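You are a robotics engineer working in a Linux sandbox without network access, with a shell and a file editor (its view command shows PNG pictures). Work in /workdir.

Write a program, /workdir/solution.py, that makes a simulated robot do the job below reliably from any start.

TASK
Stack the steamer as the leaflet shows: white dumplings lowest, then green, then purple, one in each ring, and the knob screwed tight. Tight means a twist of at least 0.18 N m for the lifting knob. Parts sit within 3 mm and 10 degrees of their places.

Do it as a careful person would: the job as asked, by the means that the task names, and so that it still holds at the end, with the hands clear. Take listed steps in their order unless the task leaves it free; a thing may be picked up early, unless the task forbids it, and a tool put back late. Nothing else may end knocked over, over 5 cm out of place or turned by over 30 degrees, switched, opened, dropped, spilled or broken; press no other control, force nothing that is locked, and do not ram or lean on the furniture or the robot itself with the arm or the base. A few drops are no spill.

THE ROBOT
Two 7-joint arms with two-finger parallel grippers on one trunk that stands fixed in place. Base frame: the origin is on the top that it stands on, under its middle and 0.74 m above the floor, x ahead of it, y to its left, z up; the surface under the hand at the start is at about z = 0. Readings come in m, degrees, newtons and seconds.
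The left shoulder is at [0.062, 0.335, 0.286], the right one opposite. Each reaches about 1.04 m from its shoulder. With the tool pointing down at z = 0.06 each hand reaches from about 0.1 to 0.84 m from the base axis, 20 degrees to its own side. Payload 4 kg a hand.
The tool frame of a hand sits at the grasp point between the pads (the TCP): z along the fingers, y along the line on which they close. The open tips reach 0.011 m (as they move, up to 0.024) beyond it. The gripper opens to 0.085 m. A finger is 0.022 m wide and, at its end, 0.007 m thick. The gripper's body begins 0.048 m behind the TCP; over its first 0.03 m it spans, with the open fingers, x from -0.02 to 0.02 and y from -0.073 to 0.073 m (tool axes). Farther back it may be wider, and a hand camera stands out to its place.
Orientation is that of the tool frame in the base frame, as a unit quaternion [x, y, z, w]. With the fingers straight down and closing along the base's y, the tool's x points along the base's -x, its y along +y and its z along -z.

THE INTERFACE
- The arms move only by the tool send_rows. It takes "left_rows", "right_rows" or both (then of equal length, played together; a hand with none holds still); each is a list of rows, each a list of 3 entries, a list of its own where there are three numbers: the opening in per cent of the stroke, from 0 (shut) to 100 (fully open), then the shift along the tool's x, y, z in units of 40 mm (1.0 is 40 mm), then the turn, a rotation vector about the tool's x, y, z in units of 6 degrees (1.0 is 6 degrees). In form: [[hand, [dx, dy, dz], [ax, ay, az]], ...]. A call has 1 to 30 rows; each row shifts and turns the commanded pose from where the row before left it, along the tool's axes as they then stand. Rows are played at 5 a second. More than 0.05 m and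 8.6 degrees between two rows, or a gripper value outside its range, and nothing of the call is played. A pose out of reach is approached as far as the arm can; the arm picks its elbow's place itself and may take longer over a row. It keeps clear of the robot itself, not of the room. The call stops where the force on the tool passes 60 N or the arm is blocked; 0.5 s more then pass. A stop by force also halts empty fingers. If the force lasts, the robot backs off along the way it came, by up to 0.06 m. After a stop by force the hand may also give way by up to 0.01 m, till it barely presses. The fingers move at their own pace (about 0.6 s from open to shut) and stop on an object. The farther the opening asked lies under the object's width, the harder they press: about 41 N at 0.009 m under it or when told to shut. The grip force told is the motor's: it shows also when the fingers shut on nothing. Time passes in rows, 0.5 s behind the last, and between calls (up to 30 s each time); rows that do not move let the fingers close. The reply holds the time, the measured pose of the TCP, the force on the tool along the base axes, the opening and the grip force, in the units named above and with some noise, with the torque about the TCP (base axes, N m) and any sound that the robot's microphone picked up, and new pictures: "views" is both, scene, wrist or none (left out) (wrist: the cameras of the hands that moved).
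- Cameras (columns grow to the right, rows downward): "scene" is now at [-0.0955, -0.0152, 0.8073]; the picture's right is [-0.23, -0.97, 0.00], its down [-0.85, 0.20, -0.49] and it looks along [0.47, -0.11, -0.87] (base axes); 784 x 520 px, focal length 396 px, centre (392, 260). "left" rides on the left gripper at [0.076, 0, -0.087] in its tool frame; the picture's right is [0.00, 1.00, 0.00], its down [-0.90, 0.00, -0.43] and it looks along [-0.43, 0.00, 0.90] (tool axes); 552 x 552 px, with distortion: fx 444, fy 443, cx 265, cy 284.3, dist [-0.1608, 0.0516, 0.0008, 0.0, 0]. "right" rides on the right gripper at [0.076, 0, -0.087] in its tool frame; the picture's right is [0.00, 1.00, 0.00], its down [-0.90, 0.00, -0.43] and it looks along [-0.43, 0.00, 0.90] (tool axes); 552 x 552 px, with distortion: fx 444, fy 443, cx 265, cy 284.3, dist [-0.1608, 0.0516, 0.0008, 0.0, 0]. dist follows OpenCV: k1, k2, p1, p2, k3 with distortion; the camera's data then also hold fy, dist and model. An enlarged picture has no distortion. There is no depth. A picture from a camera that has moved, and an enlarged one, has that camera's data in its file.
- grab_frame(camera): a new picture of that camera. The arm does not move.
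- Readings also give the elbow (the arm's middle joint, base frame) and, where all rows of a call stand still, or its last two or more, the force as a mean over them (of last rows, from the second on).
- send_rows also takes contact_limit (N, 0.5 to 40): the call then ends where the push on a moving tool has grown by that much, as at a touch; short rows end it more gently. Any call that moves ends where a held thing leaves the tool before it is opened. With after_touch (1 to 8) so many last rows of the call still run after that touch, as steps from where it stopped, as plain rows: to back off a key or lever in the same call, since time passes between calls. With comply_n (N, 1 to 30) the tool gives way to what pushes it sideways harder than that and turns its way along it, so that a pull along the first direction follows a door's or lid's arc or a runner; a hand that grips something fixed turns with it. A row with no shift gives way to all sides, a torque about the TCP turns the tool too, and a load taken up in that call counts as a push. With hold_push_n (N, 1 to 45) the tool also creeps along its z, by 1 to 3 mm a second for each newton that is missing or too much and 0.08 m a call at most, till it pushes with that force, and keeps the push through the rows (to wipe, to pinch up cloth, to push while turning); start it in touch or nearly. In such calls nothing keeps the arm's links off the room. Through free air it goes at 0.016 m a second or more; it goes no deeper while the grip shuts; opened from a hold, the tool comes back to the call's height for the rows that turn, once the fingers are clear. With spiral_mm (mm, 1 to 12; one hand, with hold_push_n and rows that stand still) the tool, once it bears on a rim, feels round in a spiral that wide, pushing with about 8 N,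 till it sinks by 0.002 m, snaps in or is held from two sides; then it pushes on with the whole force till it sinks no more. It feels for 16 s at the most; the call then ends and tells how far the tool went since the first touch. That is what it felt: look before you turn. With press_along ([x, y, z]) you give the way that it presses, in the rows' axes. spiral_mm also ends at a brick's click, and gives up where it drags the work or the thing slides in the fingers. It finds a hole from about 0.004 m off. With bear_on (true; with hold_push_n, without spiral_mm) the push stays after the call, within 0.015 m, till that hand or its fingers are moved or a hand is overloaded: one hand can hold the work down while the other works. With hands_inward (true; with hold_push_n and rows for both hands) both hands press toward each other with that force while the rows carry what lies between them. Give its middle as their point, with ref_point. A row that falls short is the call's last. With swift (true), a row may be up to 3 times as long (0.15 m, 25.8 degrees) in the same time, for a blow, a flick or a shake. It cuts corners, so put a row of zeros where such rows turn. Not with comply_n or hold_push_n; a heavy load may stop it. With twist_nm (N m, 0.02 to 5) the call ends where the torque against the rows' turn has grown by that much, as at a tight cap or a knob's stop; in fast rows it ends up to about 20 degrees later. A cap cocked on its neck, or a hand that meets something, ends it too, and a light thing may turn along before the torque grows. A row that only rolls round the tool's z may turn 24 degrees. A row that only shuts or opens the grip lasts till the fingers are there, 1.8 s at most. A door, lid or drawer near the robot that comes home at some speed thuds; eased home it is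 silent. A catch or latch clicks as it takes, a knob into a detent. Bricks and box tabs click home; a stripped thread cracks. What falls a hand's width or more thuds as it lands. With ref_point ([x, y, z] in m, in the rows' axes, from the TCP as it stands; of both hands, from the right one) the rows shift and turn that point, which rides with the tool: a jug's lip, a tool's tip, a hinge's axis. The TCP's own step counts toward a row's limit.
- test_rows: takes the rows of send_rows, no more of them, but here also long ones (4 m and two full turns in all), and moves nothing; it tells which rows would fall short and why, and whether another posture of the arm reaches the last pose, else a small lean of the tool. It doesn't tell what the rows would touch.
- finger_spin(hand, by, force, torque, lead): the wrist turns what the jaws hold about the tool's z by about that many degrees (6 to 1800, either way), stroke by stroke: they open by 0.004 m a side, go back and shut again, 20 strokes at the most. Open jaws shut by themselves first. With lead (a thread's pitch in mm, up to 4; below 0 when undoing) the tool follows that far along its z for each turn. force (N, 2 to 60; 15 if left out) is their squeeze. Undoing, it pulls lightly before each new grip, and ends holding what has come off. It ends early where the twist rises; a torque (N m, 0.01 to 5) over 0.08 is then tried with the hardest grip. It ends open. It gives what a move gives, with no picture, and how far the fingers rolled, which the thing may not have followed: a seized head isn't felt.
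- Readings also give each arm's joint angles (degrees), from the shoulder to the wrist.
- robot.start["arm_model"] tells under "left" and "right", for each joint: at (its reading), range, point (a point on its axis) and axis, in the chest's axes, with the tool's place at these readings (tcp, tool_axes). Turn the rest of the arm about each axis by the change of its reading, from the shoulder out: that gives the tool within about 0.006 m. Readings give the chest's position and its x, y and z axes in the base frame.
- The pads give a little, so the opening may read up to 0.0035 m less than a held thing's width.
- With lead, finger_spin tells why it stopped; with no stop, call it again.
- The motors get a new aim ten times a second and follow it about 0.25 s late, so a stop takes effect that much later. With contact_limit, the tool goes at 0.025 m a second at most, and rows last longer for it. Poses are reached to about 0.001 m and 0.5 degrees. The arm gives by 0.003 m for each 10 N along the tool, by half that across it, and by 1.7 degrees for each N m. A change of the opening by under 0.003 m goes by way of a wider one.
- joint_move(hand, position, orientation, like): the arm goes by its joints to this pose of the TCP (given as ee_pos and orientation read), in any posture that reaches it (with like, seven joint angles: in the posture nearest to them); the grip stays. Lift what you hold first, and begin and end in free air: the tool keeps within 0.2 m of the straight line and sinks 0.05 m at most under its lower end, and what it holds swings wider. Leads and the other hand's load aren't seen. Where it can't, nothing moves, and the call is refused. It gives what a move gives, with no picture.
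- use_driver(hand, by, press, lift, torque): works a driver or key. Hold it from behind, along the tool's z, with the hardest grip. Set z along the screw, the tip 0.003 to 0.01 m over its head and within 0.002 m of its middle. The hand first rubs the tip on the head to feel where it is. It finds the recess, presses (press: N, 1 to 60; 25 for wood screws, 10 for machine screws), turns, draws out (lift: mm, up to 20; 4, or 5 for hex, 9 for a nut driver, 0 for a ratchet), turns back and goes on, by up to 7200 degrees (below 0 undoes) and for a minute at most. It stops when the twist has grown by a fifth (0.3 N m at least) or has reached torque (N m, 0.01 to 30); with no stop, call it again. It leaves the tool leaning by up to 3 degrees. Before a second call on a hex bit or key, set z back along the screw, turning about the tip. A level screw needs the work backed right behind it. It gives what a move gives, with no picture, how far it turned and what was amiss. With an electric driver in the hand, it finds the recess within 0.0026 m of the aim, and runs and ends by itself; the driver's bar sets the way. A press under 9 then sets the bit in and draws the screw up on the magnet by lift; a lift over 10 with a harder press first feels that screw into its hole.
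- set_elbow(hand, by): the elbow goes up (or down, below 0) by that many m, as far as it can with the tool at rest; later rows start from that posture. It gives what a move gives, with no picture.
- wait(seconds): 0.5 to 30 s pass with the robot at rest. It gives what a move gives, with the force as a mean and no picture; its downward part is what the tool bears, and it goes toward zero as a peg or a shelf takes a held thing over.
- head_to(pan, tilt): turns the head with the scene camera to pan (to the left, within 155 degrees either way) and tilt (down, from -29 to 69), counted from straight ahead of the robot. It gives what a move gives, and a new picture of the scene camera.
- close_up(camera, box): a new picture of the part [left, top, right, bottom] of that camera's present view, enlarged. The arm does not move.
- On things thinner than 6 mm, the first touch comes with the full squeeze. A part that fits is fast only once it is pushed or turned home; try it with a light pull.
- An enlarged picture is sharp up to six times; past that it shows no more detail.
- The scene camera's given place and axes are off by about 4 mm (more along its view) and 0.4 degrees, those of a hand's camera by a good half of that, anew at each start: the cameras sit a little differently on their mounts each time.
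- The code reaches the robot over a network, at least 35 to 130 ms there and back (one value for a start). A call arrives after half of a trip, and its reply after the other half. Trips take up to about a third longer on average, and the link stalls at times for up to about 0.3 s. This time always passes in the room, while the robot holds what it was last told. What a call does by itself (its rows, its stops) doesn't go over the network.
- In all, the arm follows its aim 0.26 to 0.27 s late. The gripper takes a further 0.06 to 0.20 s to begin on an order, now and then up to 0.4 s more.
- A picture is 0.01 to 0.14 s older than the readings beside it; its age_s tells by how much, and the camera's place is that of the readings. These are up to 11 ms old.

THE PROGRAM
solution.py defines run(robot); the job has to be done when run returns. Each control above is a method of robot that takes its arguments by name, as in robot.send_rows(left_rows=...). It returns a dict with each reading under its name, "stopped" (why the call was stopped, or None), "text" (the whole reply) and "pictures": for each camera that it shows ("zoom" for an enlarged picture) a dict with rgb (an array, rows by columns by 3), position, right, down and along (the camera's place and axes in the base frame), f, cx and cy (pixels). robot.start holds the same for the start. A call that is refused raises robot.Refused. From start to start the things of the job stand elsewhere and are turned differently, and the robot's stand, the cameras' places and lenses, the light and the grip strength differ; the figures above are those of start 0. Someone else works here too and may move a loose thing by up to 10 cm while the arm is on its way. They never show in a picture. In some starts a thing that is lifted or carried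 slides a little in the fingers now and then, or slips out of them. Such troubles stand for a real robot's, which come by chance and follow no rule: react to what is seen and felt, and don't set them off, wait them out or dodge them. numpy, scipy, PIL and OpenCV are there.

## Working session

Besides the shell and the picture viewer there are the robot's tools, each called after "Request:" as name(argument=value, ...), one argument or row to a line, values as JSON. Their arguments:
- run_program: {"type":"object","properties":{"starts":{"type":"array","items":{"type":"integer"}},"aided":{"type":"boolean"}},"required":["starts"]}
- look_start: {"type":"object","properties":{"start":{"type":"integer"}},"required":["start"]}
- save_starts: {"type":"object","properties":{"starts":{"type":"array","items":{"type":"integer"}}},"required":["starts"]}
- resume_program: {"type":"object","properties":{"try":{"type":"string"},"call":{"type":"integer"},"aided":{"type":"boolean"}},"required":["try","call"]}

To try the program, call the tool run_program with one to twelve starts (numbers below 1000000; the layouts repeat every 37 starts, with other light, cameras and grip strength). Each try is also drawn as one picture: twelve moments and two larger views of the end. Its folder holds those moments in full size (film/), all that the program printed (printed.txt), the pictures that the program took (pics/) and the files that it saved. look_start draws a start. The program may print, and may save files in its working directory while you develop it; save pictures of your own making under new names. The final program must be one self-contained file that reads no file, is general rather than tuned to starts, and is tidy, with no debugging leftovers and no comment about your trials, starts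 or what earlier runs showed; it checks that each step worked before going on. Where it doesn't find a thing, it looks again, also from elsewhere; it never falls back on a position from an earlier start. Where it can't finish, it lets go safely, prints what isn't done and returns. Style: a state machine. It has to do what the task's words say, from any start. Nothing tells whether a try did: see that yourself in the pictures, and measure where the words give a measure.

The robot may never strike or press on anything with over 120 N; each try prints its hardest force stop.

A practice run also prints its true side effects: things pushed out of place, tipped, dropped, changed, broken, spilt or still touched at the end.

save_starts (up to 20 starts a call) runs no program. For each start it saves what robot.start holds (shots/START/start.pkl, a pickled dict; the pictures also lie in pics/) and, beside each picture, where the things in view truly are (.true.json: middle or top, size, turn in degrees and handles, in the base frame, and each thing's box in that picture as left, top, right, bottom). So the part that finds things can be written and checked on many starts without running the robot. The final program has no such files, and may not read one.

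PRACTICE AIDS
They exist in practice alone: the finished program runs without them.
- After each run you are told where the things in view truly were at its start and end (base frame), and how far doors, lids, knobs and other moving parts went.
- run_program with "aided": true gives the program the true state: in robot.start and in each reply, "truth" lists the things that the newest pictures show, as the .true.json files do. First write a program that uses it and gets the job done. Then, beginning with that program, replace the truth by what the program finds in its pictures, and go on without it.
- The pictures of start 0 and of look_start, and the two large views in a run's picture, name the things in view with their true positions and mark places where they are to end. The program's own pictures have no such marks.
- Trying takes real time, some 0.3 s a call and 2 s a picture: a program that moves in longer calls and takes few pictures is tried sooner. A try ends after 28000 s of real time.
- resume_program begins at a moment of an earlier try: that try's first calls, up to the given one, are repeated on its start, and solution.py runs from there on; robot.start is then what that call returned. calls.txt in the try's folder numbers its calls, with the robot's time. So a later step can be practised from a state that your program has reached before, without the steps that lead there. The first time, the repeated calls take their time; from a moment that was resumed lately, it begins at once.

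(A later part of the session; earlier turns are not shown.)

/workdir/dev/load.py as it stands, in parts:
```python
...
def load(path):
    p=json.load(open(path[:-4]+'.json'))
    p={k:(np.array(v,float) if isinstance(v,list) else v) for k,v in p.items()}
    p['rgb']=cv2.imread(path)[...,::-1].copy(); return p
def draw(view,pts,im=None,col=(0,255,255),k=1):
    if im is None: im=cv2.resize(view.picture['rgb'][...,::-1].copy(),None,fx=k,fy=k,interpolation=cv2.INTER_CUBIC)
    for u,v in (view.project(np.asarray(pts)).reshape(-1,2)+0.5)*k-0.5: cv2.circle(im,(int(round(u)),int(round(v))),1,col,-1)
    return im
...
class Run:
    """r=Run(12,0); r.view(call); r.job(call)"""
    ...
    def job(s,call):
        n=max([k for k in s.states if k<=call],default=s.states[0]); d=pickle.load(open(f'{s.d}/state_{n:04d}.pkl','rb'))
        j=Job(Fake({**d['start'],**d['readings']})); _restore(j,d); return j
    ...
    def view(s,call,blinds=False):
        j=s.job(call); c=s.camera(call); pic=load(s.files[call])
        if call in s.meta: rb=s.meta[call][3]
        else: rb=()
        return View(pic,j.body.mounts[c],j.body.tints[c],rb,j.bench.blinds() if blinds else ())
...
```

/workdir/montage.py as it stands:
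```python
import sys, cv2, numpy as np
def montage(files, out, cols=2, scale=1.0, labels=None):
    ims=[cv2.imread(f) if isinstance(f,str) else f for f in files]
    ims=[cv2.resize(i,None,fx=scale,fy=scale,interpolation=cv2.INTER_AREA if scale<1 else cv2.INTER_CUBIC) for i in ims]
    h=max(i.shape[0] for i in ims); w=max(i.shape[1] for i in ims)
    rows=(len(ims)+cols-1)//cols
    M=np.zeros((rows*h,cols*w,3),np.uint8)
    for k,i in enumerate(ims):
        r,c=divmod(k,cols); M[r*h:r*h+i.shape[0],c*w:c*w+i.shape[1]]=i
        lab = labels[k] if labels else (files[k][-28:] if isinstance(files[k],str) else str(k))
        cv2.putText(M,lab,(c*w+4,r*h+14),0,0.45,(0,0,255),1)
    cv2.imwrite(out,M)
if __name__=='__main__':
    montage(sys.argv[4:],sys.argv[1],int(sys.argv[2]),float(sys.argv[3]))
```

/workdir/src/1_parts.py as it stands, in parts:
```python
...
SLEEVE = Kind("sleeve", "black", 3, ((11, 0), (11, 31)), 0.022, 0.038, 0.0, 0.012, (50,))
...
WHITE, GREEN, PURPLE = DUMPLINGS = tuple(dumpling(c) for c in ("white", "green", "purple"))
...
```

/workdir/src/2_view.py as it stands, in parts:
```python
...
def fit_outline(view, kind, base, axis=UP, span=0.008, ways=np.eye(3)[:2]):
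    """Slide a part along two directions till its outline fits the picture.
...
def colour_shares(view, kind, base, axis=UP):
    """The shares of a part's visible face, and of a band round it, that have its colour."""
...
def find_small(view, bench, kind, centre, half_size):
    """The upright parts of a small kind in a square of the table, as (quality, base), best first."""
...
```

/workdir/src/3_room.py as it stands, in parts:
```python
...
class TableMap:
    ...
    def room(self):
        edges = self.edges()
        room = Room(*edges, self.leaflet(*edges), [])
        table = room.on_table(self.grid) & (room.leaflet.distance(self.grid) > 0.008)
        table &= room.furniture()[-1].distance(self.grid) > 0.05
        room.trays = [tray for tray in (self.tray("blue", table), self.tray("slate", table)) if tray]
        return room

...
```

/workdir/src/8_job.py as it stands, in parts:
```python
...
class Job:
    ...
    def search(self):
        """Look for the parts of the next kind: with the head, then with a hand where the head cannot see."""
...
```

Request:
run_program(
  starts=[0,12,3,5],
  aided=true,
)

```text
start 0: the program ran to its end; ended at 739 s after 460 calls; force stops 0; side effects: none; picture: runs/014_start0/film.png
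truly, at the start (base frame, m): steamer stand middle [0.334, -0.107, 0.093], turned 169.0 degrees; steaming plate middle [0.466, 0.262, 0.013], turned -70.0 degrees; white dumpling middle [0.131, -0.131, 0.015], turned 96.0 degrees; white dumpling middle [0.39, -0.513, 0.015], turned -65.0 degrees; white dumpling middle [0.334, -0.258, 0.019], turned -141.0 degrees; white dumpling middle [0.56, -0.396, 0.015], turned 139.0 degrees; spacer sleeve middle [0.474, -0.07, 0.016], turned 18.0 degrees; steaming plate middle [0.466, 0.096, 0.013], turned -35.0 degrees; green dumpling middle [0.177, -0.338, 0.015], turned -18.0 degrees; green dumpling middle [0.525, -0.163, 0.015], turned -148.0 degrees; green dumpling middle [0.388, -0.427, 0.019], turned 103.0 degrees; green dumpling middle [0.446, -0.244, 0.019], turned 26.0 degrees; spacer sleeve middle [0.19, 0.137, 0.016], turned 124.0 degrees; steaming plate middle [0.3, 0.262, 0.013], turned -90.0 degrees; purple dumpling middle [0.269, -0.519, 0.015], turned -163.0 degrees; purple dumpling middle [0.123, -0.198, 0.015], turned 117.0 degrees
truly, at the end (base frame, m): steamer stand middle [0.334, -0.107, 0.093], turned 169.0 degrees; steaming plate middle [0.335, -0.107, 0.132], turned -11.0 degrees; white dumpling middle [0.29, -0.098, 0.046], turned 23.0 degrees; white dumpling middle [0.326, -0.151, 0.046], turned -107.0 degrees; spacer sleeve middle [0.335, -0.107, 0.108], turned -8.0 degrees; steaming plate middle [0.334, -0.107, 0.037], turned -101.0 degrees; green dumpling middle [0.291, -0.098, 0.094], turned 110.0 degrees; green dumpling middle [0.379, -0.116, 0.094], turned 51.0 degrees; green dumpling middle [0.326, -0.151, 0.094], turned 113.0 degrees; green dumpling middle [0.343, -0.063, 0.094],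 turned 15.0 degrees; spacer sleeve middle [0.19, 0.137, 0.016], turned 124.0 degrees; steaming plate middle [0.334, -0.107, 0.084], turned -101.0 degrees; purple dumpling middle [0.325, -0.151, 0.142], turned 146.0 degrees; purple dumpling middle [0.29, -0.097, 0.142], turned -166.0 degrees; purple dumpling middle [0.38, -0.116, 0.142], turned 150.0 degrees; purple dumpling middle [0.344, -0.064, 0.142], turned 74.0 degrees
707.2] #442 carry 
[ 713.6] #445 set_in_ring 
   c 448 send_rows right [0.3267, -0.1549, 0.1613] F [1.2, -0.5, -0.8] M [-0.01, -0.02, 0.01] op 0.0396 15.9  {} 
   c 449 send_rows right [0.327, -0.1547, 0.1569] F [-0.3, -0.1, 1.9] M [-0.01, -0.03, 0.01] op 0.0396 15.8 stopped in row 6 (right hand): TOUCH {} 
    felt 0.2 off [0.782  0.0875]
[ 721.2] #451 inspect 
    stacked 17 stand [ 0.3344 -0.107   0.    ] 78.8 offs [1.1, 1.0, 1.1, 0.1] loose on it []
[ 723.6] #453 choose 
    pick right sleeve [0.192  0.1375 0.    ] grip [-0. 50.] cost 5.6   cpu 0.7
[ 723.6] #453 approach 
    sight 456 True [0.1904 0.1377 0.    ] d [-1.5708  0.2676] ('spacer s', [0.19, 0.137, 0.016], 124.0, 0)
[ 727.7] #456 grasp 
    sight 458 False [0.1904 0.1377 0.    ] d [0. 0.] ('spacer s', [0.19, 0.137, 0.016], 124.0, 0)
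[ 729.3] #458 choose 
[ 729.3] #458 give_up 
Stopped: found no clear way to a sleeve.
[ 729.3] #458 finish 
Not done: sleeve, knob.
                                                                                                                                                                                                                                                                                                                                                                                                                                                                                                                                                                                                                                                                                                                                                                                                                                                                                                                                                                                                                                                                                                                                                                                                                                                                                                                                                                                                                                                                                                                                                            
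END stacked 17 clock 738.5 found no clear way to a sleeve

start 12: the program ran to its end; ended at 672 s after 438 calls; force stops 0; side effects: none; picture: runs/014_start12/film.png
truly, at the start (base frame, m): steamer stand middle [0.344, -0.016, 0.093], turned -85.0 degrees; steaming plate middle [0.466, 0.362, 0.013], turned -70.0 degrees; white dumpling middle [0.178, -0.147, 0.015], turned -92.0 degrees; white dumpling middle [0.411, -0.145, 0.019], turned -120.0 degrees; white dumpling middle [0.522, -0.445, 0.015], turned -126.0 degrees; white dumpling middle [0.612, -0.299, 0.015], turned 94.0 degrees; spacer sleeve middle [0.479, 0.018, 0.016], turned -175.0 degrees; steaming plate middle [0.466, 0.196, 0.013], turned -35.0 degrees; green dumpling middle [0.175, 0.011, 0.015], turned 162.0 degrees; green dumpling middle [0.522, -0.076, 0.015], turned 38.0 degrees; green dumpling middle [0.218, -0.4, 0.015], turned 139.0 degrees; green dumpling middle [0.534, -0.016, 0.015], turned -92.0 degrees; spacer sleeve middle [0.143, -0.055, 0.016], turned -155.0 degrees; steaming plate middle [0.3, 0.362, 0.013], turned -90.0 degrees; purple dumpling middle [0.486, -0.303, 0.019], turned 21.0 degrees; purple dumpling middle [0.326, -0.144, 0.019], turned 29.0 degrees
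truly, at the end (base frame, m): steamer stand middle [0.344, -0.016, 0.093], turned -85.0 degrees; steaming plate middle [0.344, -0.016, 0.132], turned 5.0 degrees; white dumpling middle [0.341, 0.03, 0.046], turned -56.0 degrees; white dumpling middle [0.301, -0.019, 0.046], turned -100.0 degrees; white dumpling middle [0.348, -0.061, 0.046], turned 73.0 degrees; spacer sleeve middle [0.345, -0.016, 0.061], turned 175.0 degrees; steaming plate middle [0.344, -0.016, 0.037], turned -85.0 degrees; green dumpling middle [0.341, 0.03, 0.094], turned 167.0 degrees; green dumpling middle [0.348, -0.061, 0.094], turned 85.0 degrees; green dumpling middle [0.299, -0.019, 0.094], turned -38.0 degrees; green dumpling middle [0.39, -0.013, 0.094], turned 145.0 degrees; spacer sleeve middle [0.344, -0.015, 0.108], turned 180.0 degrees; steaming plate middle [0.344, -0.016, 0.084], turned -86.0 degrees; purple dumpling middle [0.341, 0.03, 0.142], turned 91.0 degrees; purple dumpling middle [0.348, -0.06, 0.142], turned 3.0 degrees; purple dumpling middle [0.298, -0.019, 0.142], turned -101.0 degrees
cpu 0.4
[ 616.1] #416 approach 
    sight 419 True [0.2357 0.1896 0.004 ] d [-1.3574 -2.5849] ('white du', [0.341, 0.03, 0.046], -56.0, 0)
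[ 620.3] #419 grasp 
    sight 421 True [0.236  0.1898 0.004 ] d [0.3297 0.1954] ('white du', [0.341, 0.03, 0.046], -56.0, 0)
   c 423 send_rows right [0.2364, 0.19, 0.0328] F [0.2, -0.2, -0.4] M [0.02, 0.0, 0.01] op 0.0523 0.1  {} 
[ 630.6] #424 carry 
[ 635.4] #427 screw_on 
   c 432 send_rows right [0.3442, -0.0153, 0.2199] F [0.2, 0.5, -0.5] M [0.0, 0.0, -0.02] op 0.0367 34.8  {} 
   c 433 send_rows right [0.3442, -0.0149, 0.2185] F [0.0, -0.3, 0.1] M [-0.01, 0.03, 0.03] op 0.0367 34.9 stopped in row 4 (right hand): TOUCH {} 
    felt 3.6 off [0.5822 0.2946]
   c 434 finger_spin right [0.3442, -0.0148, 0.2262] F [-0.3, -0.1, -0.3] M [-0.01, 0.0, 0.02] op 0.0 27.5 the grip shut on nothing {'fingers rolled': 220.0, 'strokes': 2} 
[ 666.4] #436 choose 
[ 666.4] #436 finish 
The steamer is stacked and its knob is tight.
                                                                                                                                                                                                                                                                                                                                                                                                                                                                                                                                                                                                                                                                                                                                                                                                                                                                                                                                                                                                                                                                                                                                                                                                                                                                                                                                                                                                                                                                                                                                                            
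END stacked 19 clock 672.1

start 3: the program ran to its end; ended at 792 s after 525 calls; force stops 0; side effects: none; picture: runs/014_start3/film.png
truly, at the start (base frame, m): steamer stand middle [0.319, -0.199, 0.093], turned 88.0 degrees; steaming plate middle [0.466, 0.162, 0.013], turned -70.0 degrees; white dumpling middle [0.268, -0.348, 0.019], turned 60.0 degrees; white dumpling middle [0.504, -0.347, 0.019], turned 9.0 degrees; white dumpling middle [0.659, -0.491, 0.015], turned 132.0 degrees; white dumpling middle [0.307, -0.44, 0.019], turned 139.0 degrees; spacer sleeve middle [0.49, -0.159, 0.016], turned -126.0 degrees; steaming plate middle [0.466, -0.004, 0.013], turned -35.0 degrees; green dumpling middle [0.169, -0.35, 0.015], turned -175.0 degrees; green dumpling middle [0.512, -0.637, 0.015], turned 21.0 degrees; green dumpling middle [0.523, -0.278, 0.015], turned -103.0 degrees; spacer sleeve middle [0.197, -0.152, 0.016], turned -26.0 degrees; steaming plate middle [0.3, 0.162, 0.013], turned -90.0 degrees; purple dumpling middle [0.26, -0.582, 0.015], turned 86.0 degrees; purple dumpling middle [0.373, -0.439, 0.019], turned 25.0 degrees; purple dumpling middle [0.448, -0.513, 0.019], turned -84.0 degrees
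truly, at the end (base frame, m): steamer stand middle [0.319, -0.199, 0.093], turned 88.0 degrees; steaming plate middle [0.466, 0.162, 0.013], turned -70.0 degrees; white dumpling middle [0.317, -0.243, 0.046], turned 65.0 degrees; white dumpling middle [0.274, -0.198, 0.046], turned 12.0 degrees; white dumpling middle [0.319, -0.154, 0.046], turned -116.0 degrees; steaming plate middle [0.319, -0.199, 0.037], turned -91.0 degrees; green dumpling middle [0.317, -0.245, 0.094], turned 123.0 degrees; green dumpling middle [0.364, -0.201, 0.094], turned -173.0 degrees; green dumpling middle [0.273, -0.197, 0.094], turned 13.0 degrees; green dumpling middle [0.321, -0.155, 0.094], turned 179.0 degrees; spacer sleeve middle [0.197, -0.152, 0.016], turned -26.0 degrees; steaming plate middle [0.319, -0.199, 0.085], turned -92.0 degrees; purple dumpling middle [0.26, -0.582, 0.015], turned 86.0 degrees; purple dumpling middle [0.373, -0.439, 0.019], turned 25.0 degrees; purple dumpling middle [0.448, -0.513, 0.019], turned -84.0 degrees; purple dumpling middle [0.379, -0.624, 0.015], turned 136.0 degrees
4] #511 choose 
    pick right sleeve [ 0.1976 -0.151   0.    ] grip [255.  50.] cost 8.9   cpu 0.3
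[ 765.4] #511 approach 
    sight 515 True [ 0.1973 -0.1509  0.    ] d [-0.2454  0.0209] ('spacer s', [0.197, -0.152, 0.016], -26.0, 0)
[ 773.9] #515 grasp 
    sight 517 False [ 0.1973 -0.1509  0.    ] d [0. 0.] ('spacer s', [0.197, -0.152, 0.016], -26.0, 0)
[ 775.4] #517 choose 
    pick right sleeve [ 0.1026 -0.1413  0.    ] grip [-135.   50.] cost 3.1   cpu 0.2
[ 775.4] #517 approach 
    sight 520 True [ 0.1017 -0.141   0.    ] d [-0.9005  0.3673] ('spacer s', [0.102, -0.141, 0.016], 33.0, 0)
[ 777.3] #520 grasp 
    sight 522 False [ 0.1017 -0.141   0.    ] d [0. 0.] ('spacer s', [0.102, -0.141, 0.016], 33.0, 0)
[ 778.8] #522 choose 
[ 778.8] #522 give_up 
Stopped: found no clear way to a sleeve.
[ 778.8] #522 finish 
Not done: sleeve, plate, purple dumpling, purple dumpling, purple dumpling, purple dumpling, sleeve, knob.
                                                                                                                                                                                                                                                                                                                                                                                                                                                                                                                                                                                                                                                                                                                                                                                                                                                                                                                                                                                                                                                                                                                                                                                                                                                                                                                                                                                                                                                                                                                                                            
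END stacked 11 clock 791.6 found no clear way to a sleeve

start 5: the program ran to its end; ended at 72 s after 40 calls; force stops 0; side effects: none; picture: runs/014_start5/film.png
truly, at the start (base frame, m): steamer stand middle [0.401, 0.128, 0.093], turned -177.0 degrees; steaming plate middle [0.416, 0.512, 0.013], turned -70.0 degrees; white dumpling middle [0.512, -0.09, 0.015], turned -167.0 degrees; white dumpling middle [0.366, -0.253, 0.015], turned -38.0 degrees; white dumpling middle [0.195, -0.092, 0.019], turned -43.0 degrees; white dumpling middle [0.499, -0.272, 0.015], turned -140.0 degrees; spacer sleeve middle [0.143, 0.346, 0.016], turned 105.0 degrees; steaming plate middle [0.416, 0.346, 0.013], turned -35.0 degrees; green dumpling middle [0.073, -0.166, 0.015], turned 158.0 degrees; green dumpling middle [0.509, -0.185, 0.015], turned -41.0 degrees; green dumpling middle [0.309, -0.052, 0.019], turned -154.0 degrees; green dumpling middle [0.27, -0.258, 0.015], turned -18.0 degrees; spacer sleeve middle [0.139, 0.114, 0.016], turned -73.0 degrees; steaming plate middle [0.25, 0.512, 0.013], turned -90.0 degrees; purple dumpling middle [0.22, -0.158, 0.019], turned 169.0 degrees; purple dumpling middle [0.393, -0.005, 0.019], turned -28.0 degrees
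truly, at the end (base frame, m): steamer stand middle [0.401, 0.128, 0.093], turned -177.0 degrees; steaming plate middle [0.416, 0.512, 0.013], turned -70.0 degrees; white dumpling middle [0.512, -0.09, 0.015], turned -167.0 degrees; white dumpling middle [0.366, -0.253, 0.015], turned -38.0 degrees; white dumpling middle [0.195, -0.092, 0.019], turned -43.0 degrees; white dumpling middle [0.499, -0.272, 0.015], turned -140.0 degrees; spacer sleeve middle [0.143, 0.346, 0.016], turned 105.0 degrees; steaming plate middle [0.416, 0.346, 0.013], turned -35.0 degrees; green dumpling middle [0.073, -0.166, 0.015], turned 158.0 degrees; green dumpling middle [0.509, -0.185, 0.015], turned -41.0 degrees; green dumpling middle [0.309, -0.052, 0.019], turned -154.0 degrees; green dumpling middle [0.27, -0.258, 0.015], turned -18.0 degrees; spacer sleeve middle [0.139, 0.114, 0.016], turned -73.0 degrees; steaming plate middle [0.25, 0.512, 0.013], turned -90.0 degrees; purple dumpling middle [0.22, -0.158, 0.019], turned 169.0 degrees; purple dumpling middle [0.393, -0.005, 0.019], turned -28.0 degrees
t 6.6 rest  cpu 0.8
[  46.2] #27 approach 
    sight 31 True [0.2499 0.5126 0.004 ] d [-0.212   0.7973] ('steaming', [0.25, 0.512, 0.013], -90.0, 0)
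[  56.8] #31 grasp 
    sight 33 True [0.2493 0.5127 0.004 ] d [-0.663   0.1116] ('steaming', [0.25, 0.512, 0.013], -90.0, 0)
   c 35 send_rows left [0.2557, 0.5085, 0.0315] F [0.5, 0.4, 0.1] M [-0.02, -0.03, -0.03] op 0.0309 0.1  {} 
[  63.0] #36 carry 
[  63.0] #36 carry 
[  63.0] #36 give_up 
Stopped: found no clear way with the plate.
   c 37 send_rows left [0.2562, 0.5082, 0.0317] F [-0.4, 0.2, 0.6] M [-0.01, 0.04, -0.02] op 0.0221 21.8 stopped in row 4 (left hand): TOUCH {} 
    felt 4.1 off [0.3 0.8]
[  67.0] #39 finish 
Not done: plate, white dumpling, white dumpling, white dumpling, white dumpling, sleeve, plate, green dumpling, green dumpling, green dumpling, green dumpling, sleeve, plate, purple dumpling, purple dumpling, purple dumpling, purple dumpling, sleeve, knob.
                                                                                                                                                                                                                                                                                                                                                                                                                                                                                                                                                                                                                                                                                                                                                                                                                                                                                                                                                                                                                                                                                                                                                                                                                                                                                                                                                                                                                                                                                                                                                            
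END stacked 0 clock 72.3 found no clear way with the plate
```

```bash
cd /workdir; cat > notable.py <<'EOF'
import sys,re,glob
import numpy as np
for d in sys.argv[1:]:
  for f in sorted(glob.glob(f'/workdir/runs/{int(d):03d}_*/printed.txt' if d.isdigit() else d+'/printed.txt')):
    print('==',f.split('/')[-2]); last=''; pick=''; felt=[]
    for l in open(f):
        l=l.rstrip(); s=l.strip()
        if not s: continue
        if s.startswith('['): last=s
        if s.startswith('pick'): pick=' '.join(s.split()[1:3])
        show=False
        if s.startswith('['): show=any(w in s for w in ('recover','search','give_up','put_aside'))
        elif s.startswith('sight'):
            m=re.search(r' d \[([^\]]*)\]',s); show='False' in s or np.hypot(*map(float,m.group(1).split()))>6
        elif s.startswith('felt'): 
            v=s.split()[1]; show=(v!='None' and abs(float(v))>1.6) or (v=='None' and 'set_in' in last)
        elif s.startswith('stacked'): show='loose on it []' not in s or max([0]+eval(re.search(r'offs (\[[^\]]*\])',s).group(1)))>1.9
        elif s.startswith('c '): show=('stopped in' in s and 'TOUCH' not in s) or 'OUT' in s or 'sound' in s or 'finger_spin' in s or ('TOUCH' in s and 'grasp' in last) or 'joint_move' in s
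        elif s.startswith('held'): 
            m=re.search(r'\[([^\]]*)\]',s); show='False' in s or np.linalg.norm(list(map(float,m.group(1).split())))>1.5
        elif s.startswith('pick'): show='ASIDE' in s or float(re.search(r'cost (\S+)',s).group(1))>10
        elif s.startswith(('mount','cpu')): show=False
        elif s.startswith('stand'): show='take_stock' in last and not s.endswith("3, 'white ': 4, 'green ': 4, 'purple': 4, 'sleeve': 3, 'knob': 1}") or 'search' in last
        else: show=True
        if show: print('  ',('' if s.startswith('[') else last.split(']')[-1].strip()+' '+pick+' |'),re.sub(r' +',' ',s)[:200])
EOF
python notable.py 14
```

```text
== 014_start0
   #103 grasp right white | c 110 send_rows right [0.5603, -0.3922, 0.0363] F [-0.8, 0.4, 2.7] M [0.02, 0.06, -0.02] op 0.0542 0.3 stopped in row 7 (right hand): TOUCH {}
   #115 grasp right white | c 119 send_rows right [0.5601, -0.3908, 0.0369] F [-0.6, -0.2, 1.1] M [0.0, 0.04, -0.01] op 0.0542 0.8 stopped in row 7 (right hand): TOUCH {}
   #124 grasp right white | c 128 send_rows right [0.5591, -0.4004, 0.0365] F [0.0, -0.7, 0.5] M [0.01, 0.05, -0.01] op 0.0542 0.3 stopped in row 7 (right hand): TOUCH {}
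   #133 grasp right white | c 138 send_rows right [0.5585, -0.4014, 0.0367] F [0.1, 0.2, 0.6] M [-0.02, 0.05, 0.01] op 0.0542 0.6 stopped in row 8 (right hand): TOUCH {}
   #185 grasp right sleeve | sight 187 False [ 0.474 -0.0691 0. ] d [0. 0.] ('spacer s', [0.474, -0.07, 0.016], 18.0, 0)
   #299 grasp right green | sight 301 False [ 0.1755 -0.3379 0. ] d [0. 0.] ('green du', [0.165, -0.263, 0.015], -18.0, 0)
    [ 475.6] #301 search
   #301 search right green | stand [ 0.3342 -0.1067 0. ] 78.4 {'plate': 1, 'white ': 0, 'green ': 1, 'purple': 4, 'sleeve': 3, 'knob': 1}
   #456 grasp right sleeve | sight 458 False [0.1904 0.1377 0. ] d [0. 0.] ('spacer s', [0.19, 0.137, 0.016], 124.0, 0)
    [ 729.3] #458 give_up
   #458 give_up right sleeve | Stopped: found no clear way to a sleeve.
   #458 finish right sleeve | Not done: sleeve, knob.
   #458 finish right sleeve | END stacked 17 clock 738.5 found no clear way to a sleeve
== 014_start12
   #40 thread_on left plate | held 41 True [-1.5862 0.1407 0.6915] tilt 0.2 turn 2.6
   #73 set_in_ring right white | felt None off [ 0.3465 -0.5177]
   #265 approach right sleeve | sight 268 True [ 0.1435 -0.0552 0. ] d [-0.4855 -7.382 ] ('spacer s', [0.143, -0.055, 0.016], -155.0, 0)
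   #303 thread_on right plate | held 304 True [-2.5874 0.1259 -0.1806] tilt 0.1 turn 2.8
   #374 inspect right purple | stacked 16 stand [ 0.3439 -0.0146 0. ] 4.2 offs [2.0, 0.7, 1.8] loose on it []
   #393 inspect right purple | stacked 17 stand [ 0.3438 -0.0155 0. ] 4.7 offs [2.1, 0.8, 0.9, 1.8] loose on it []
   #414 inspect right sleeve | stacked 18 stand [ 0.3438 -0.0155 0. ] 4.7 offs [2.0, 0.8, 0.8, 1.9] loose on it []
   #427 screw_on right knob | felt 3.6 off [0.5822 0.2946]
   #427 screw_on right knob | c 434 finger_spin right [0.3442, -0.0148, 0.2262] F [-0.3, -0.1, -0.3] M [-0.01, 0.0, 0.02] op 0.0 27.5 the grip shut on nothing {'fingers rolled': 220.0, 'strokes': 2}
   #436 finish right knob | The steamer is stacked and its knob is tight.
   #436 finish right knob | END stacked 19 clock 672.1
== 014_start3
   #27 take_stock  | stand [ 0.3183 -0.1991 0. ] -1.8 {'plate': 3, 'white ': 4, 'green ': 3, 'purple': 3, 'sleeve': 6, 'knob': 1}
   #79 inspect right white | stacked 2 stand [ 0.3183 -0.1974 0. ] -1.8 offs [1.0] loose on it [('white dumpling', 10.9)]
   #81 approach left white | sight 86 True [ 0.3695 -0.2 0.03 ] d [-2.9214 6.3928] ('steaming', [0.318, -0.198, 0.037], -92.0, 0)
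   #108 set_in_ring right white | felt None off [ 0.8701 -0.1481]
   #157 choose right white | pick right white dumpling [ 0.6621 -0.4954 0. ] grip [30. 20.] cost 12.6 ASIDE cpu 3.1
   #157 approach right white | sight 160 True [ 0.6583 -0.4907 0. ] d [-3.8313 4.7212] ('white du', [0.659, -0.491, 0.015], 132.0, 0)
   #160 choose right white | pick right white dumpling [ 0.6583 -0.4907 0. ] grip [30. 20.] cost 12.3 ASIDE cpu 3.1
    [ 271.6] #172 put_aside
   #284 set_in_ring right green | felt None off [0.0611 0.4758]
   #290 inspect right green | stacked 8 stand [ 0.3183 -0.1992 0. ] -1.8 offs [1.7] loose on it [('green dumpling', 2.7)]
   #312 inspect right green | stacked 8 stand [ 0.3184 -0.1987 0. ] -0.8 offs [1.7] loose on it [('green dumpling', 2.7)]
   #332 inspect right green | stacked 8 stand [ 0.3182 -0.1995 0. ] -0.5 offs [1.4] loose on it [('green dumpling', 2.4)]
   #348 set_in_ring right green | felt None off [ 0.4883 -0.9099]
   #355 inspect right green | stacked 8 stand [ 0.3182 -0.1989 0. ] -0.6 offs [1.4] loose on it [('green dumpling', 2.6)]
   #368 set_in_ring right green | felt None off [ 0.7294 -0.3107]
   #377 inspect right green | stacked 8 stand [ 0.3188 -0.1989 0. ] -0.9 offs [1.5] loose on it [('green dumpling', 2.5)]
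   #397 inspect right green | stacked 8 stand [ 0.3183 -0.199 0. ] -1.8 offs [1.5] loose on it [('green dumpling', 2.6)]
   #440 choose right green | pick right green dumpling [ 0.0856 -0.4111 0. ] grip [-255. 45.] cost 20.5 ASIDE cpu 6.1
    [ 678.9] #456 put_aside
   #465 grasp left green | sight 467 False [ 0.3084 -0.028 0.004 ] d [0. 0.] ('green du', [0.309, -0.028, 0.019], -166.0, 0)
    [ 699.4] #467 search
   #467 search left green | stand [ 0.318 -0.1989 0. ] -2.0 {'plate': 1, 'white ': 1, 'green ': 1, 'purple': 3, 'sleeve': 6, 'knob': 1}
   #474 grasp left green | sight 476 False [ 0.3084 -0.0276 0.004 ] d [0. 0.] ('green du', [0.309, -0.028, 0.019], -166.0, 0)
    [ 707.1] #476 search
   #476 search left green | stand [ 0.318 -0.1989 0. ] -2.0 {'plate': 1, 'white ': 1, 'green ': 1, 'purple': 3, 'sleeve': 6, 'knob': 1}
   #504 grasp left sleeve | sight 506 False [ 0.1024 -0.141 0. ] d [0. 0.] ('spacer s', [0.102, -0.141, 0.016], 33.0, 0)
   #506 choose right sleeve | pick right sleeve [ 0.2083 -0.1765 0. ] grip [120. -40.] cost 14.5 ASIDE cpu 1.2
   #506 approach right sleeve | sight 511 False [ 0.2083 -0.1765 0. ] d [0. 0.] ('spacer s', [0.197, -0.152, 0.016], -26.0, 0)
   #515 grasp right sleeve | sight 517 False [ 0.1973 -0.1509 0. ] d [0. 0.] ('spacer s', [0.197, -0.152, 0.016], -26.0, 0)
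   #520 grasp right sleeve | sight 522 False [ 0.1017 -0.141 0. ] d [0. 0.] ('spacer s', [0.102, -0.141, 0.016], 33.0, 0)
    [ 778.8] #522 give_up
   #522 give_up right sleeve | Stopped: found no clear way to a sleeve.
   #522 finish right sleeve | Not done: sleeve, plate, purple dumpling, purple dumpling, purple dumpling, purple dumpling, sleeve, knob.
   #522 finish right sleeve | END stacked 11 clock 791.6 found no clear way to a sleeve
== 014_start5
   #27 take_stock  | stand [0.4013 0.128 0. ] 3.0 {'plate': 3, 'white ': 4, 'green ': 4, 'purple': 3, 'sleeve': 2, 'knob': 1}
    [ 63.0] #36 give_up
   #36 give_up left plate | Stopped: found no clear way with the plate.
   #36 give_up left plate | felt 4.1 off [0.3 0.8]
   #39 finish left plate | Not done: plate, white dumpling, white dumpling, white dumpling, white dumpling, sleeve, plate, green dumpling, green dumpling, green dumpling, green dumpling, sleeve, plate, purple dumpling, purple d
   #39 finish left plate | END stacked 0 clock 72.3 found no clear way with the plate
```

View /workdir/runs/014_start12/film.png

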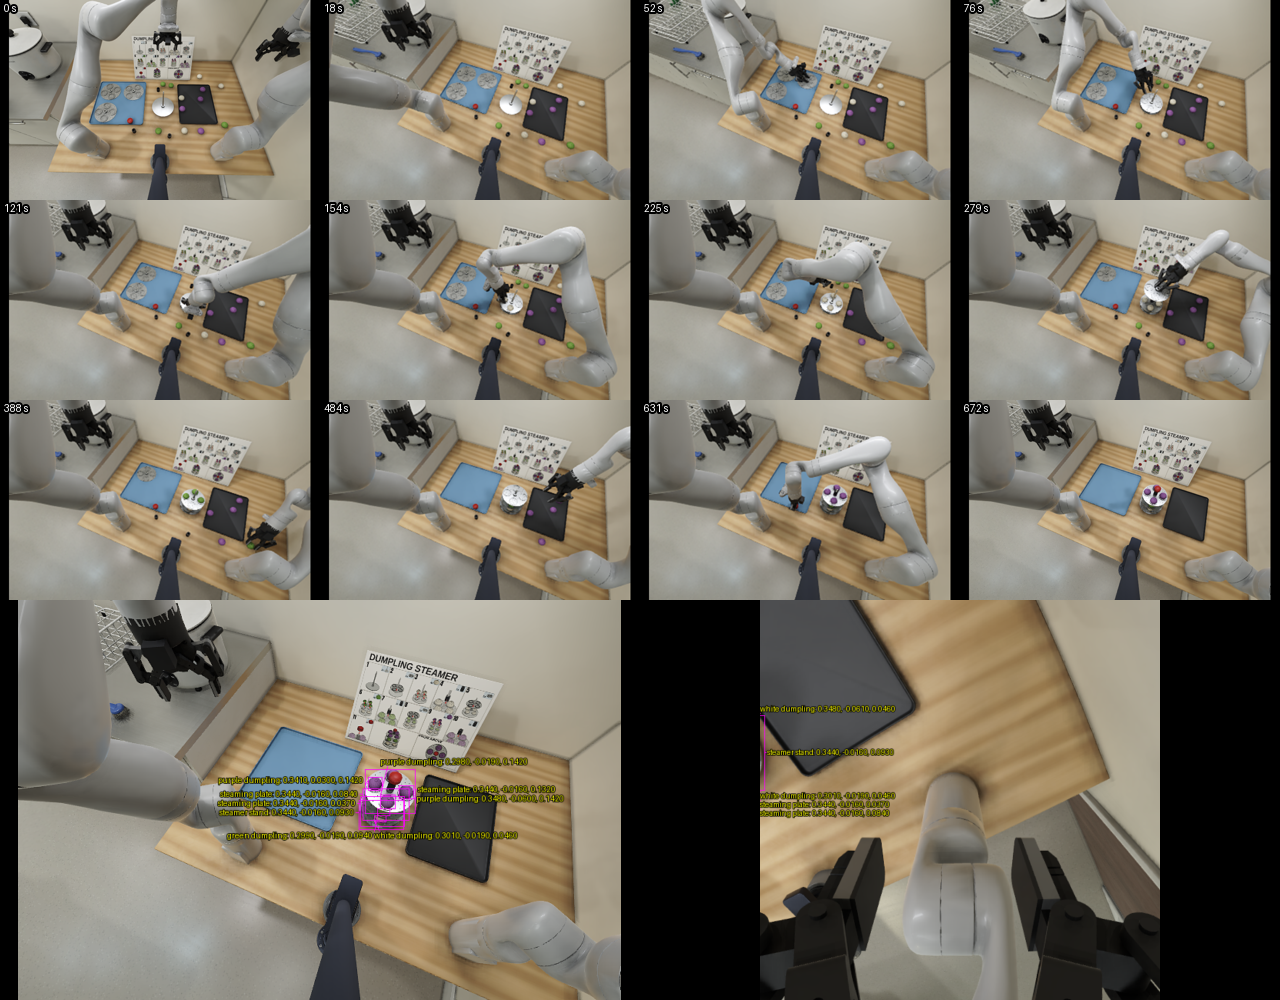

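```bash
cd /workdir; cat > tmp/t.py <<'EOF'
exec(open('/workdir/dev/load.py').read())
def fixed(r,c,blinds=False):
    v=r.view(c,blinds); return v
a,b,e=Run(14,0),Run(14,3),Run(14,12)
ims=[]
def boxes(v,room,im):
    for t in room.trays:
        C=[t.centre+t.axes@(t.half*np.array(c)) for c in ((-1,-1,1),(-1,1,1),(1,1,1),(1,-1,1),(-1,-1,1))]
        for p,q in zip(C,C[1:]): draw(v,np.linspace(p,q,80),im,(0,0,255))
for r,c in ((a,103),(a,105),(a,187),(a,458),(b,467),(b,506),(b,511),(b,517),(b,81),(b,292),(b,314),(b,334)):
    if c not in r.files: c=min(k for k in r.files if k>c)
    v=r.view(c); im=v.picture['rgb'][...,::-1].copy(); im[v.clear<0.5]=im[v.clear<0.5]//2+(0,60,0); boxes(v,r.job(c).bench.room,im); ims.append(im)
montage(ims,'tmp/m1.png',4,0.7)
for r,c,k,p in ((a,187,SLEEVE,(0.474,-0.0691,0)),(a,458,SLEEVE,(0.1904,0.1377,0)),(b,506,SLEEVE,(0.102,-0.141,0)),(b,517,SLEEVE,(0.197,-0.151,0)),(b,467,GREEN,(0.3084,-0.028,0.004))):
    v=r.view(c); p=np.array(p); q,f,s=fit_outline(v,k,p); print(c,((q-p)*1000).round(1),round(f,2),round(s,2),np.round(colour_shares(v,k,p),2),find_small(r.view(c,True),r.job(c).bench,k,p,0.16))
EOF
python tmp/t.py; grep -n -B12 -A3 "#79 inspect" runs/014_start3/printed.txt | cut -c1-170;  grep -A22 "#273 " runs/014_start3/printed.txt | cut -c1-170 | head -40
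```

```text
187 [ 0.3 -0.5  0. ] 0.87 1.0 [0.72 0.  ] [(np.float32(0.74604934), array([ 0.5194, -0.0515,  0.    ]))]
458 [ 0.8 -0.9  0. ] 0.79 1.0 [0.99 0.23] []
506 [-1.1 -1.3  0. ] 0.8 1.0 [0.9  0.21] []
517 [0.9 0.2 0. ] 0.74 1.0 [0.94 0.25] [(np.float32(0.9845304), array([ 0.1029, -0.141 ,  0.    ]))]
467 [-1.7 -0.8  0. ] 0.49 1.0 [1. 0.] []
33-[  98.2] #61 choose 
34-    pick right white dumpling [ 0.269  -0.3478  0.004 ] grip [-60. -35.] cost 2.3   cpu 0.3
35-[  98.2] #61 approach 
36-    sight 64 True [ 0.2677 -0.3477  0.004 ] d [-1.2399  0.0681] ('white du', [0.268, -0.348, 0.019], 60.0, 0)
37-[ 104.8] #64 grasp 
38-    sight 66 True [ 0.2675 -0.3474  0.004 ] d [-0.204   0.2686] ('white du', [0.268, -0.348, 0.019], 60.0, 0)
39-   c 68 send_rows right [0.2712, -0.3541, 0.036] F [0.4, 0.0, -0.2] M [0.01, -0.02, 0.03] op 0.054 0.1  {} 
40-[ 110.9] #69 carry 
41-[ 115.9] #72 set_in_ring 
42-   c 76 send_rows right [0.3197, -0.2499, 0.0663] F [-0.9, 0.4, -0.2] M [0.01, 0.01, 0.01] op 0.0394 15.2  {} 
43-   c 77 send_rows right [0.3202, -0.2492, 0.0618] F [-0.1, 1.0, 0.4] M [0.01, -0.04, -0.01] op 0.0394 15.2 stopped in row 6 (right hand): TOUCH {} 
44-    felt -0.2 off [0.1766 0.0489]
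45:[ 123.4] #79 inspect 
46-    stacked 2 stand [ 0.3183 -0.1974  0.    ] -1.8 offs [1.0] loose on it [('white dumpling', 10.9)]
47-[ 127.4] #81 choose 
48-    pick left white dumpling [ 0.3724 -0.2064  0.03  ] grip [ 30. -16.] cost 2.8   cpu 1.7
[ 427.9] #273 choose 
    pick right green dumpling [ 0.5108 -0.6396  0.    ] grip [105. -16.] cost 1.2   cpu 1.4
[ 427.9] #273 approach 
    sight 276 True [ 0.5125 -0.6369  0.    ] d [1.7118 2.6784] ('green du', [0.512, -0.637, 0.015], 21.0, 0)
[ 433.0] #276 grasp 
    sight 278 True [ 0.5121 -0.637   0.    ] d [-0.3746 -0.0924] ('green du', [0.512, -0.637, 0.015], 21.0, 0)
   c 280 send_rows right [0.5106, -0.6334, 0.0319] F [-0.1, 0.1, -0.3] M [0.0, -0.01, 0.01] op 0.0543 0.1  {} 
[ 439.2] #281 carry 
[ 446.2] #284 set_in_ring 
   c 287 send_rows right [0.3679, -0.201, 0.1162] F [-0.7, -0.4, -0.4] M [0.0, 0.0, -0.03] op 0.0394 15.2  {} 
   c 288 send_rows right [0.3679, -0.1997, 0.1095] F [-0.2, -0.5, 0.7] M [-0.02, 0.02, 0.0] op 0.0394 15.1  {} 
    felt None off [0.0611 0.4758]
[ 453.1] #290 inspect 
    stacked 8 stand [ 0.3183 -0.1992  0.    ] -1.8 offs [1.7] loose on it [('green dumpling', 2.7)]
[ 457.2] #292 choose 
    pick right green dumpling [ 0.3647 -0.198   0.078 ] grip [-45. -16.] cost 2.1   cpu 0.2
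[ 457.2] #292 approach 
    sight 295 True [ 0.3637 -0.1991  0.078 ] d [-1.0398 -1.137 ] ('green du', [0.364, -0.199, 0.094], -84.0, 0)
[ 460.7] #295 grasp 
    sight 297 True [ 0.364  -0.1994  0.078 ] d [ 0.3324 -0.2524] ('green du', [0.364, -0.199, 0.094], -84.0, 0)
   c 301 send_rows right [0.3667, -0.2011, 0.1077] F [0.5, 0.7, -0.5] M [0.02, 0.01, -0.05] op 0.0541 0.0  {} 
[ 467.8] #302 carry 
[ 472.7] #305 set_in_ring 
   c 309 send_rows right [0.3663, -0.1991, 0.1127] F [0.3, -1.4, 0.2] M [-0.02, 0.02, -0.02] op 0.0388 14.8  {} 
   c 310 send_rows right [0.3671, -0.199, 0.1078] F [-0.6, -0.6, 0.0] M [-0.01, 0.03, 0.03] op 0.0388 15.3 stopped in row 6 (right hand): TOUCH {} 
```

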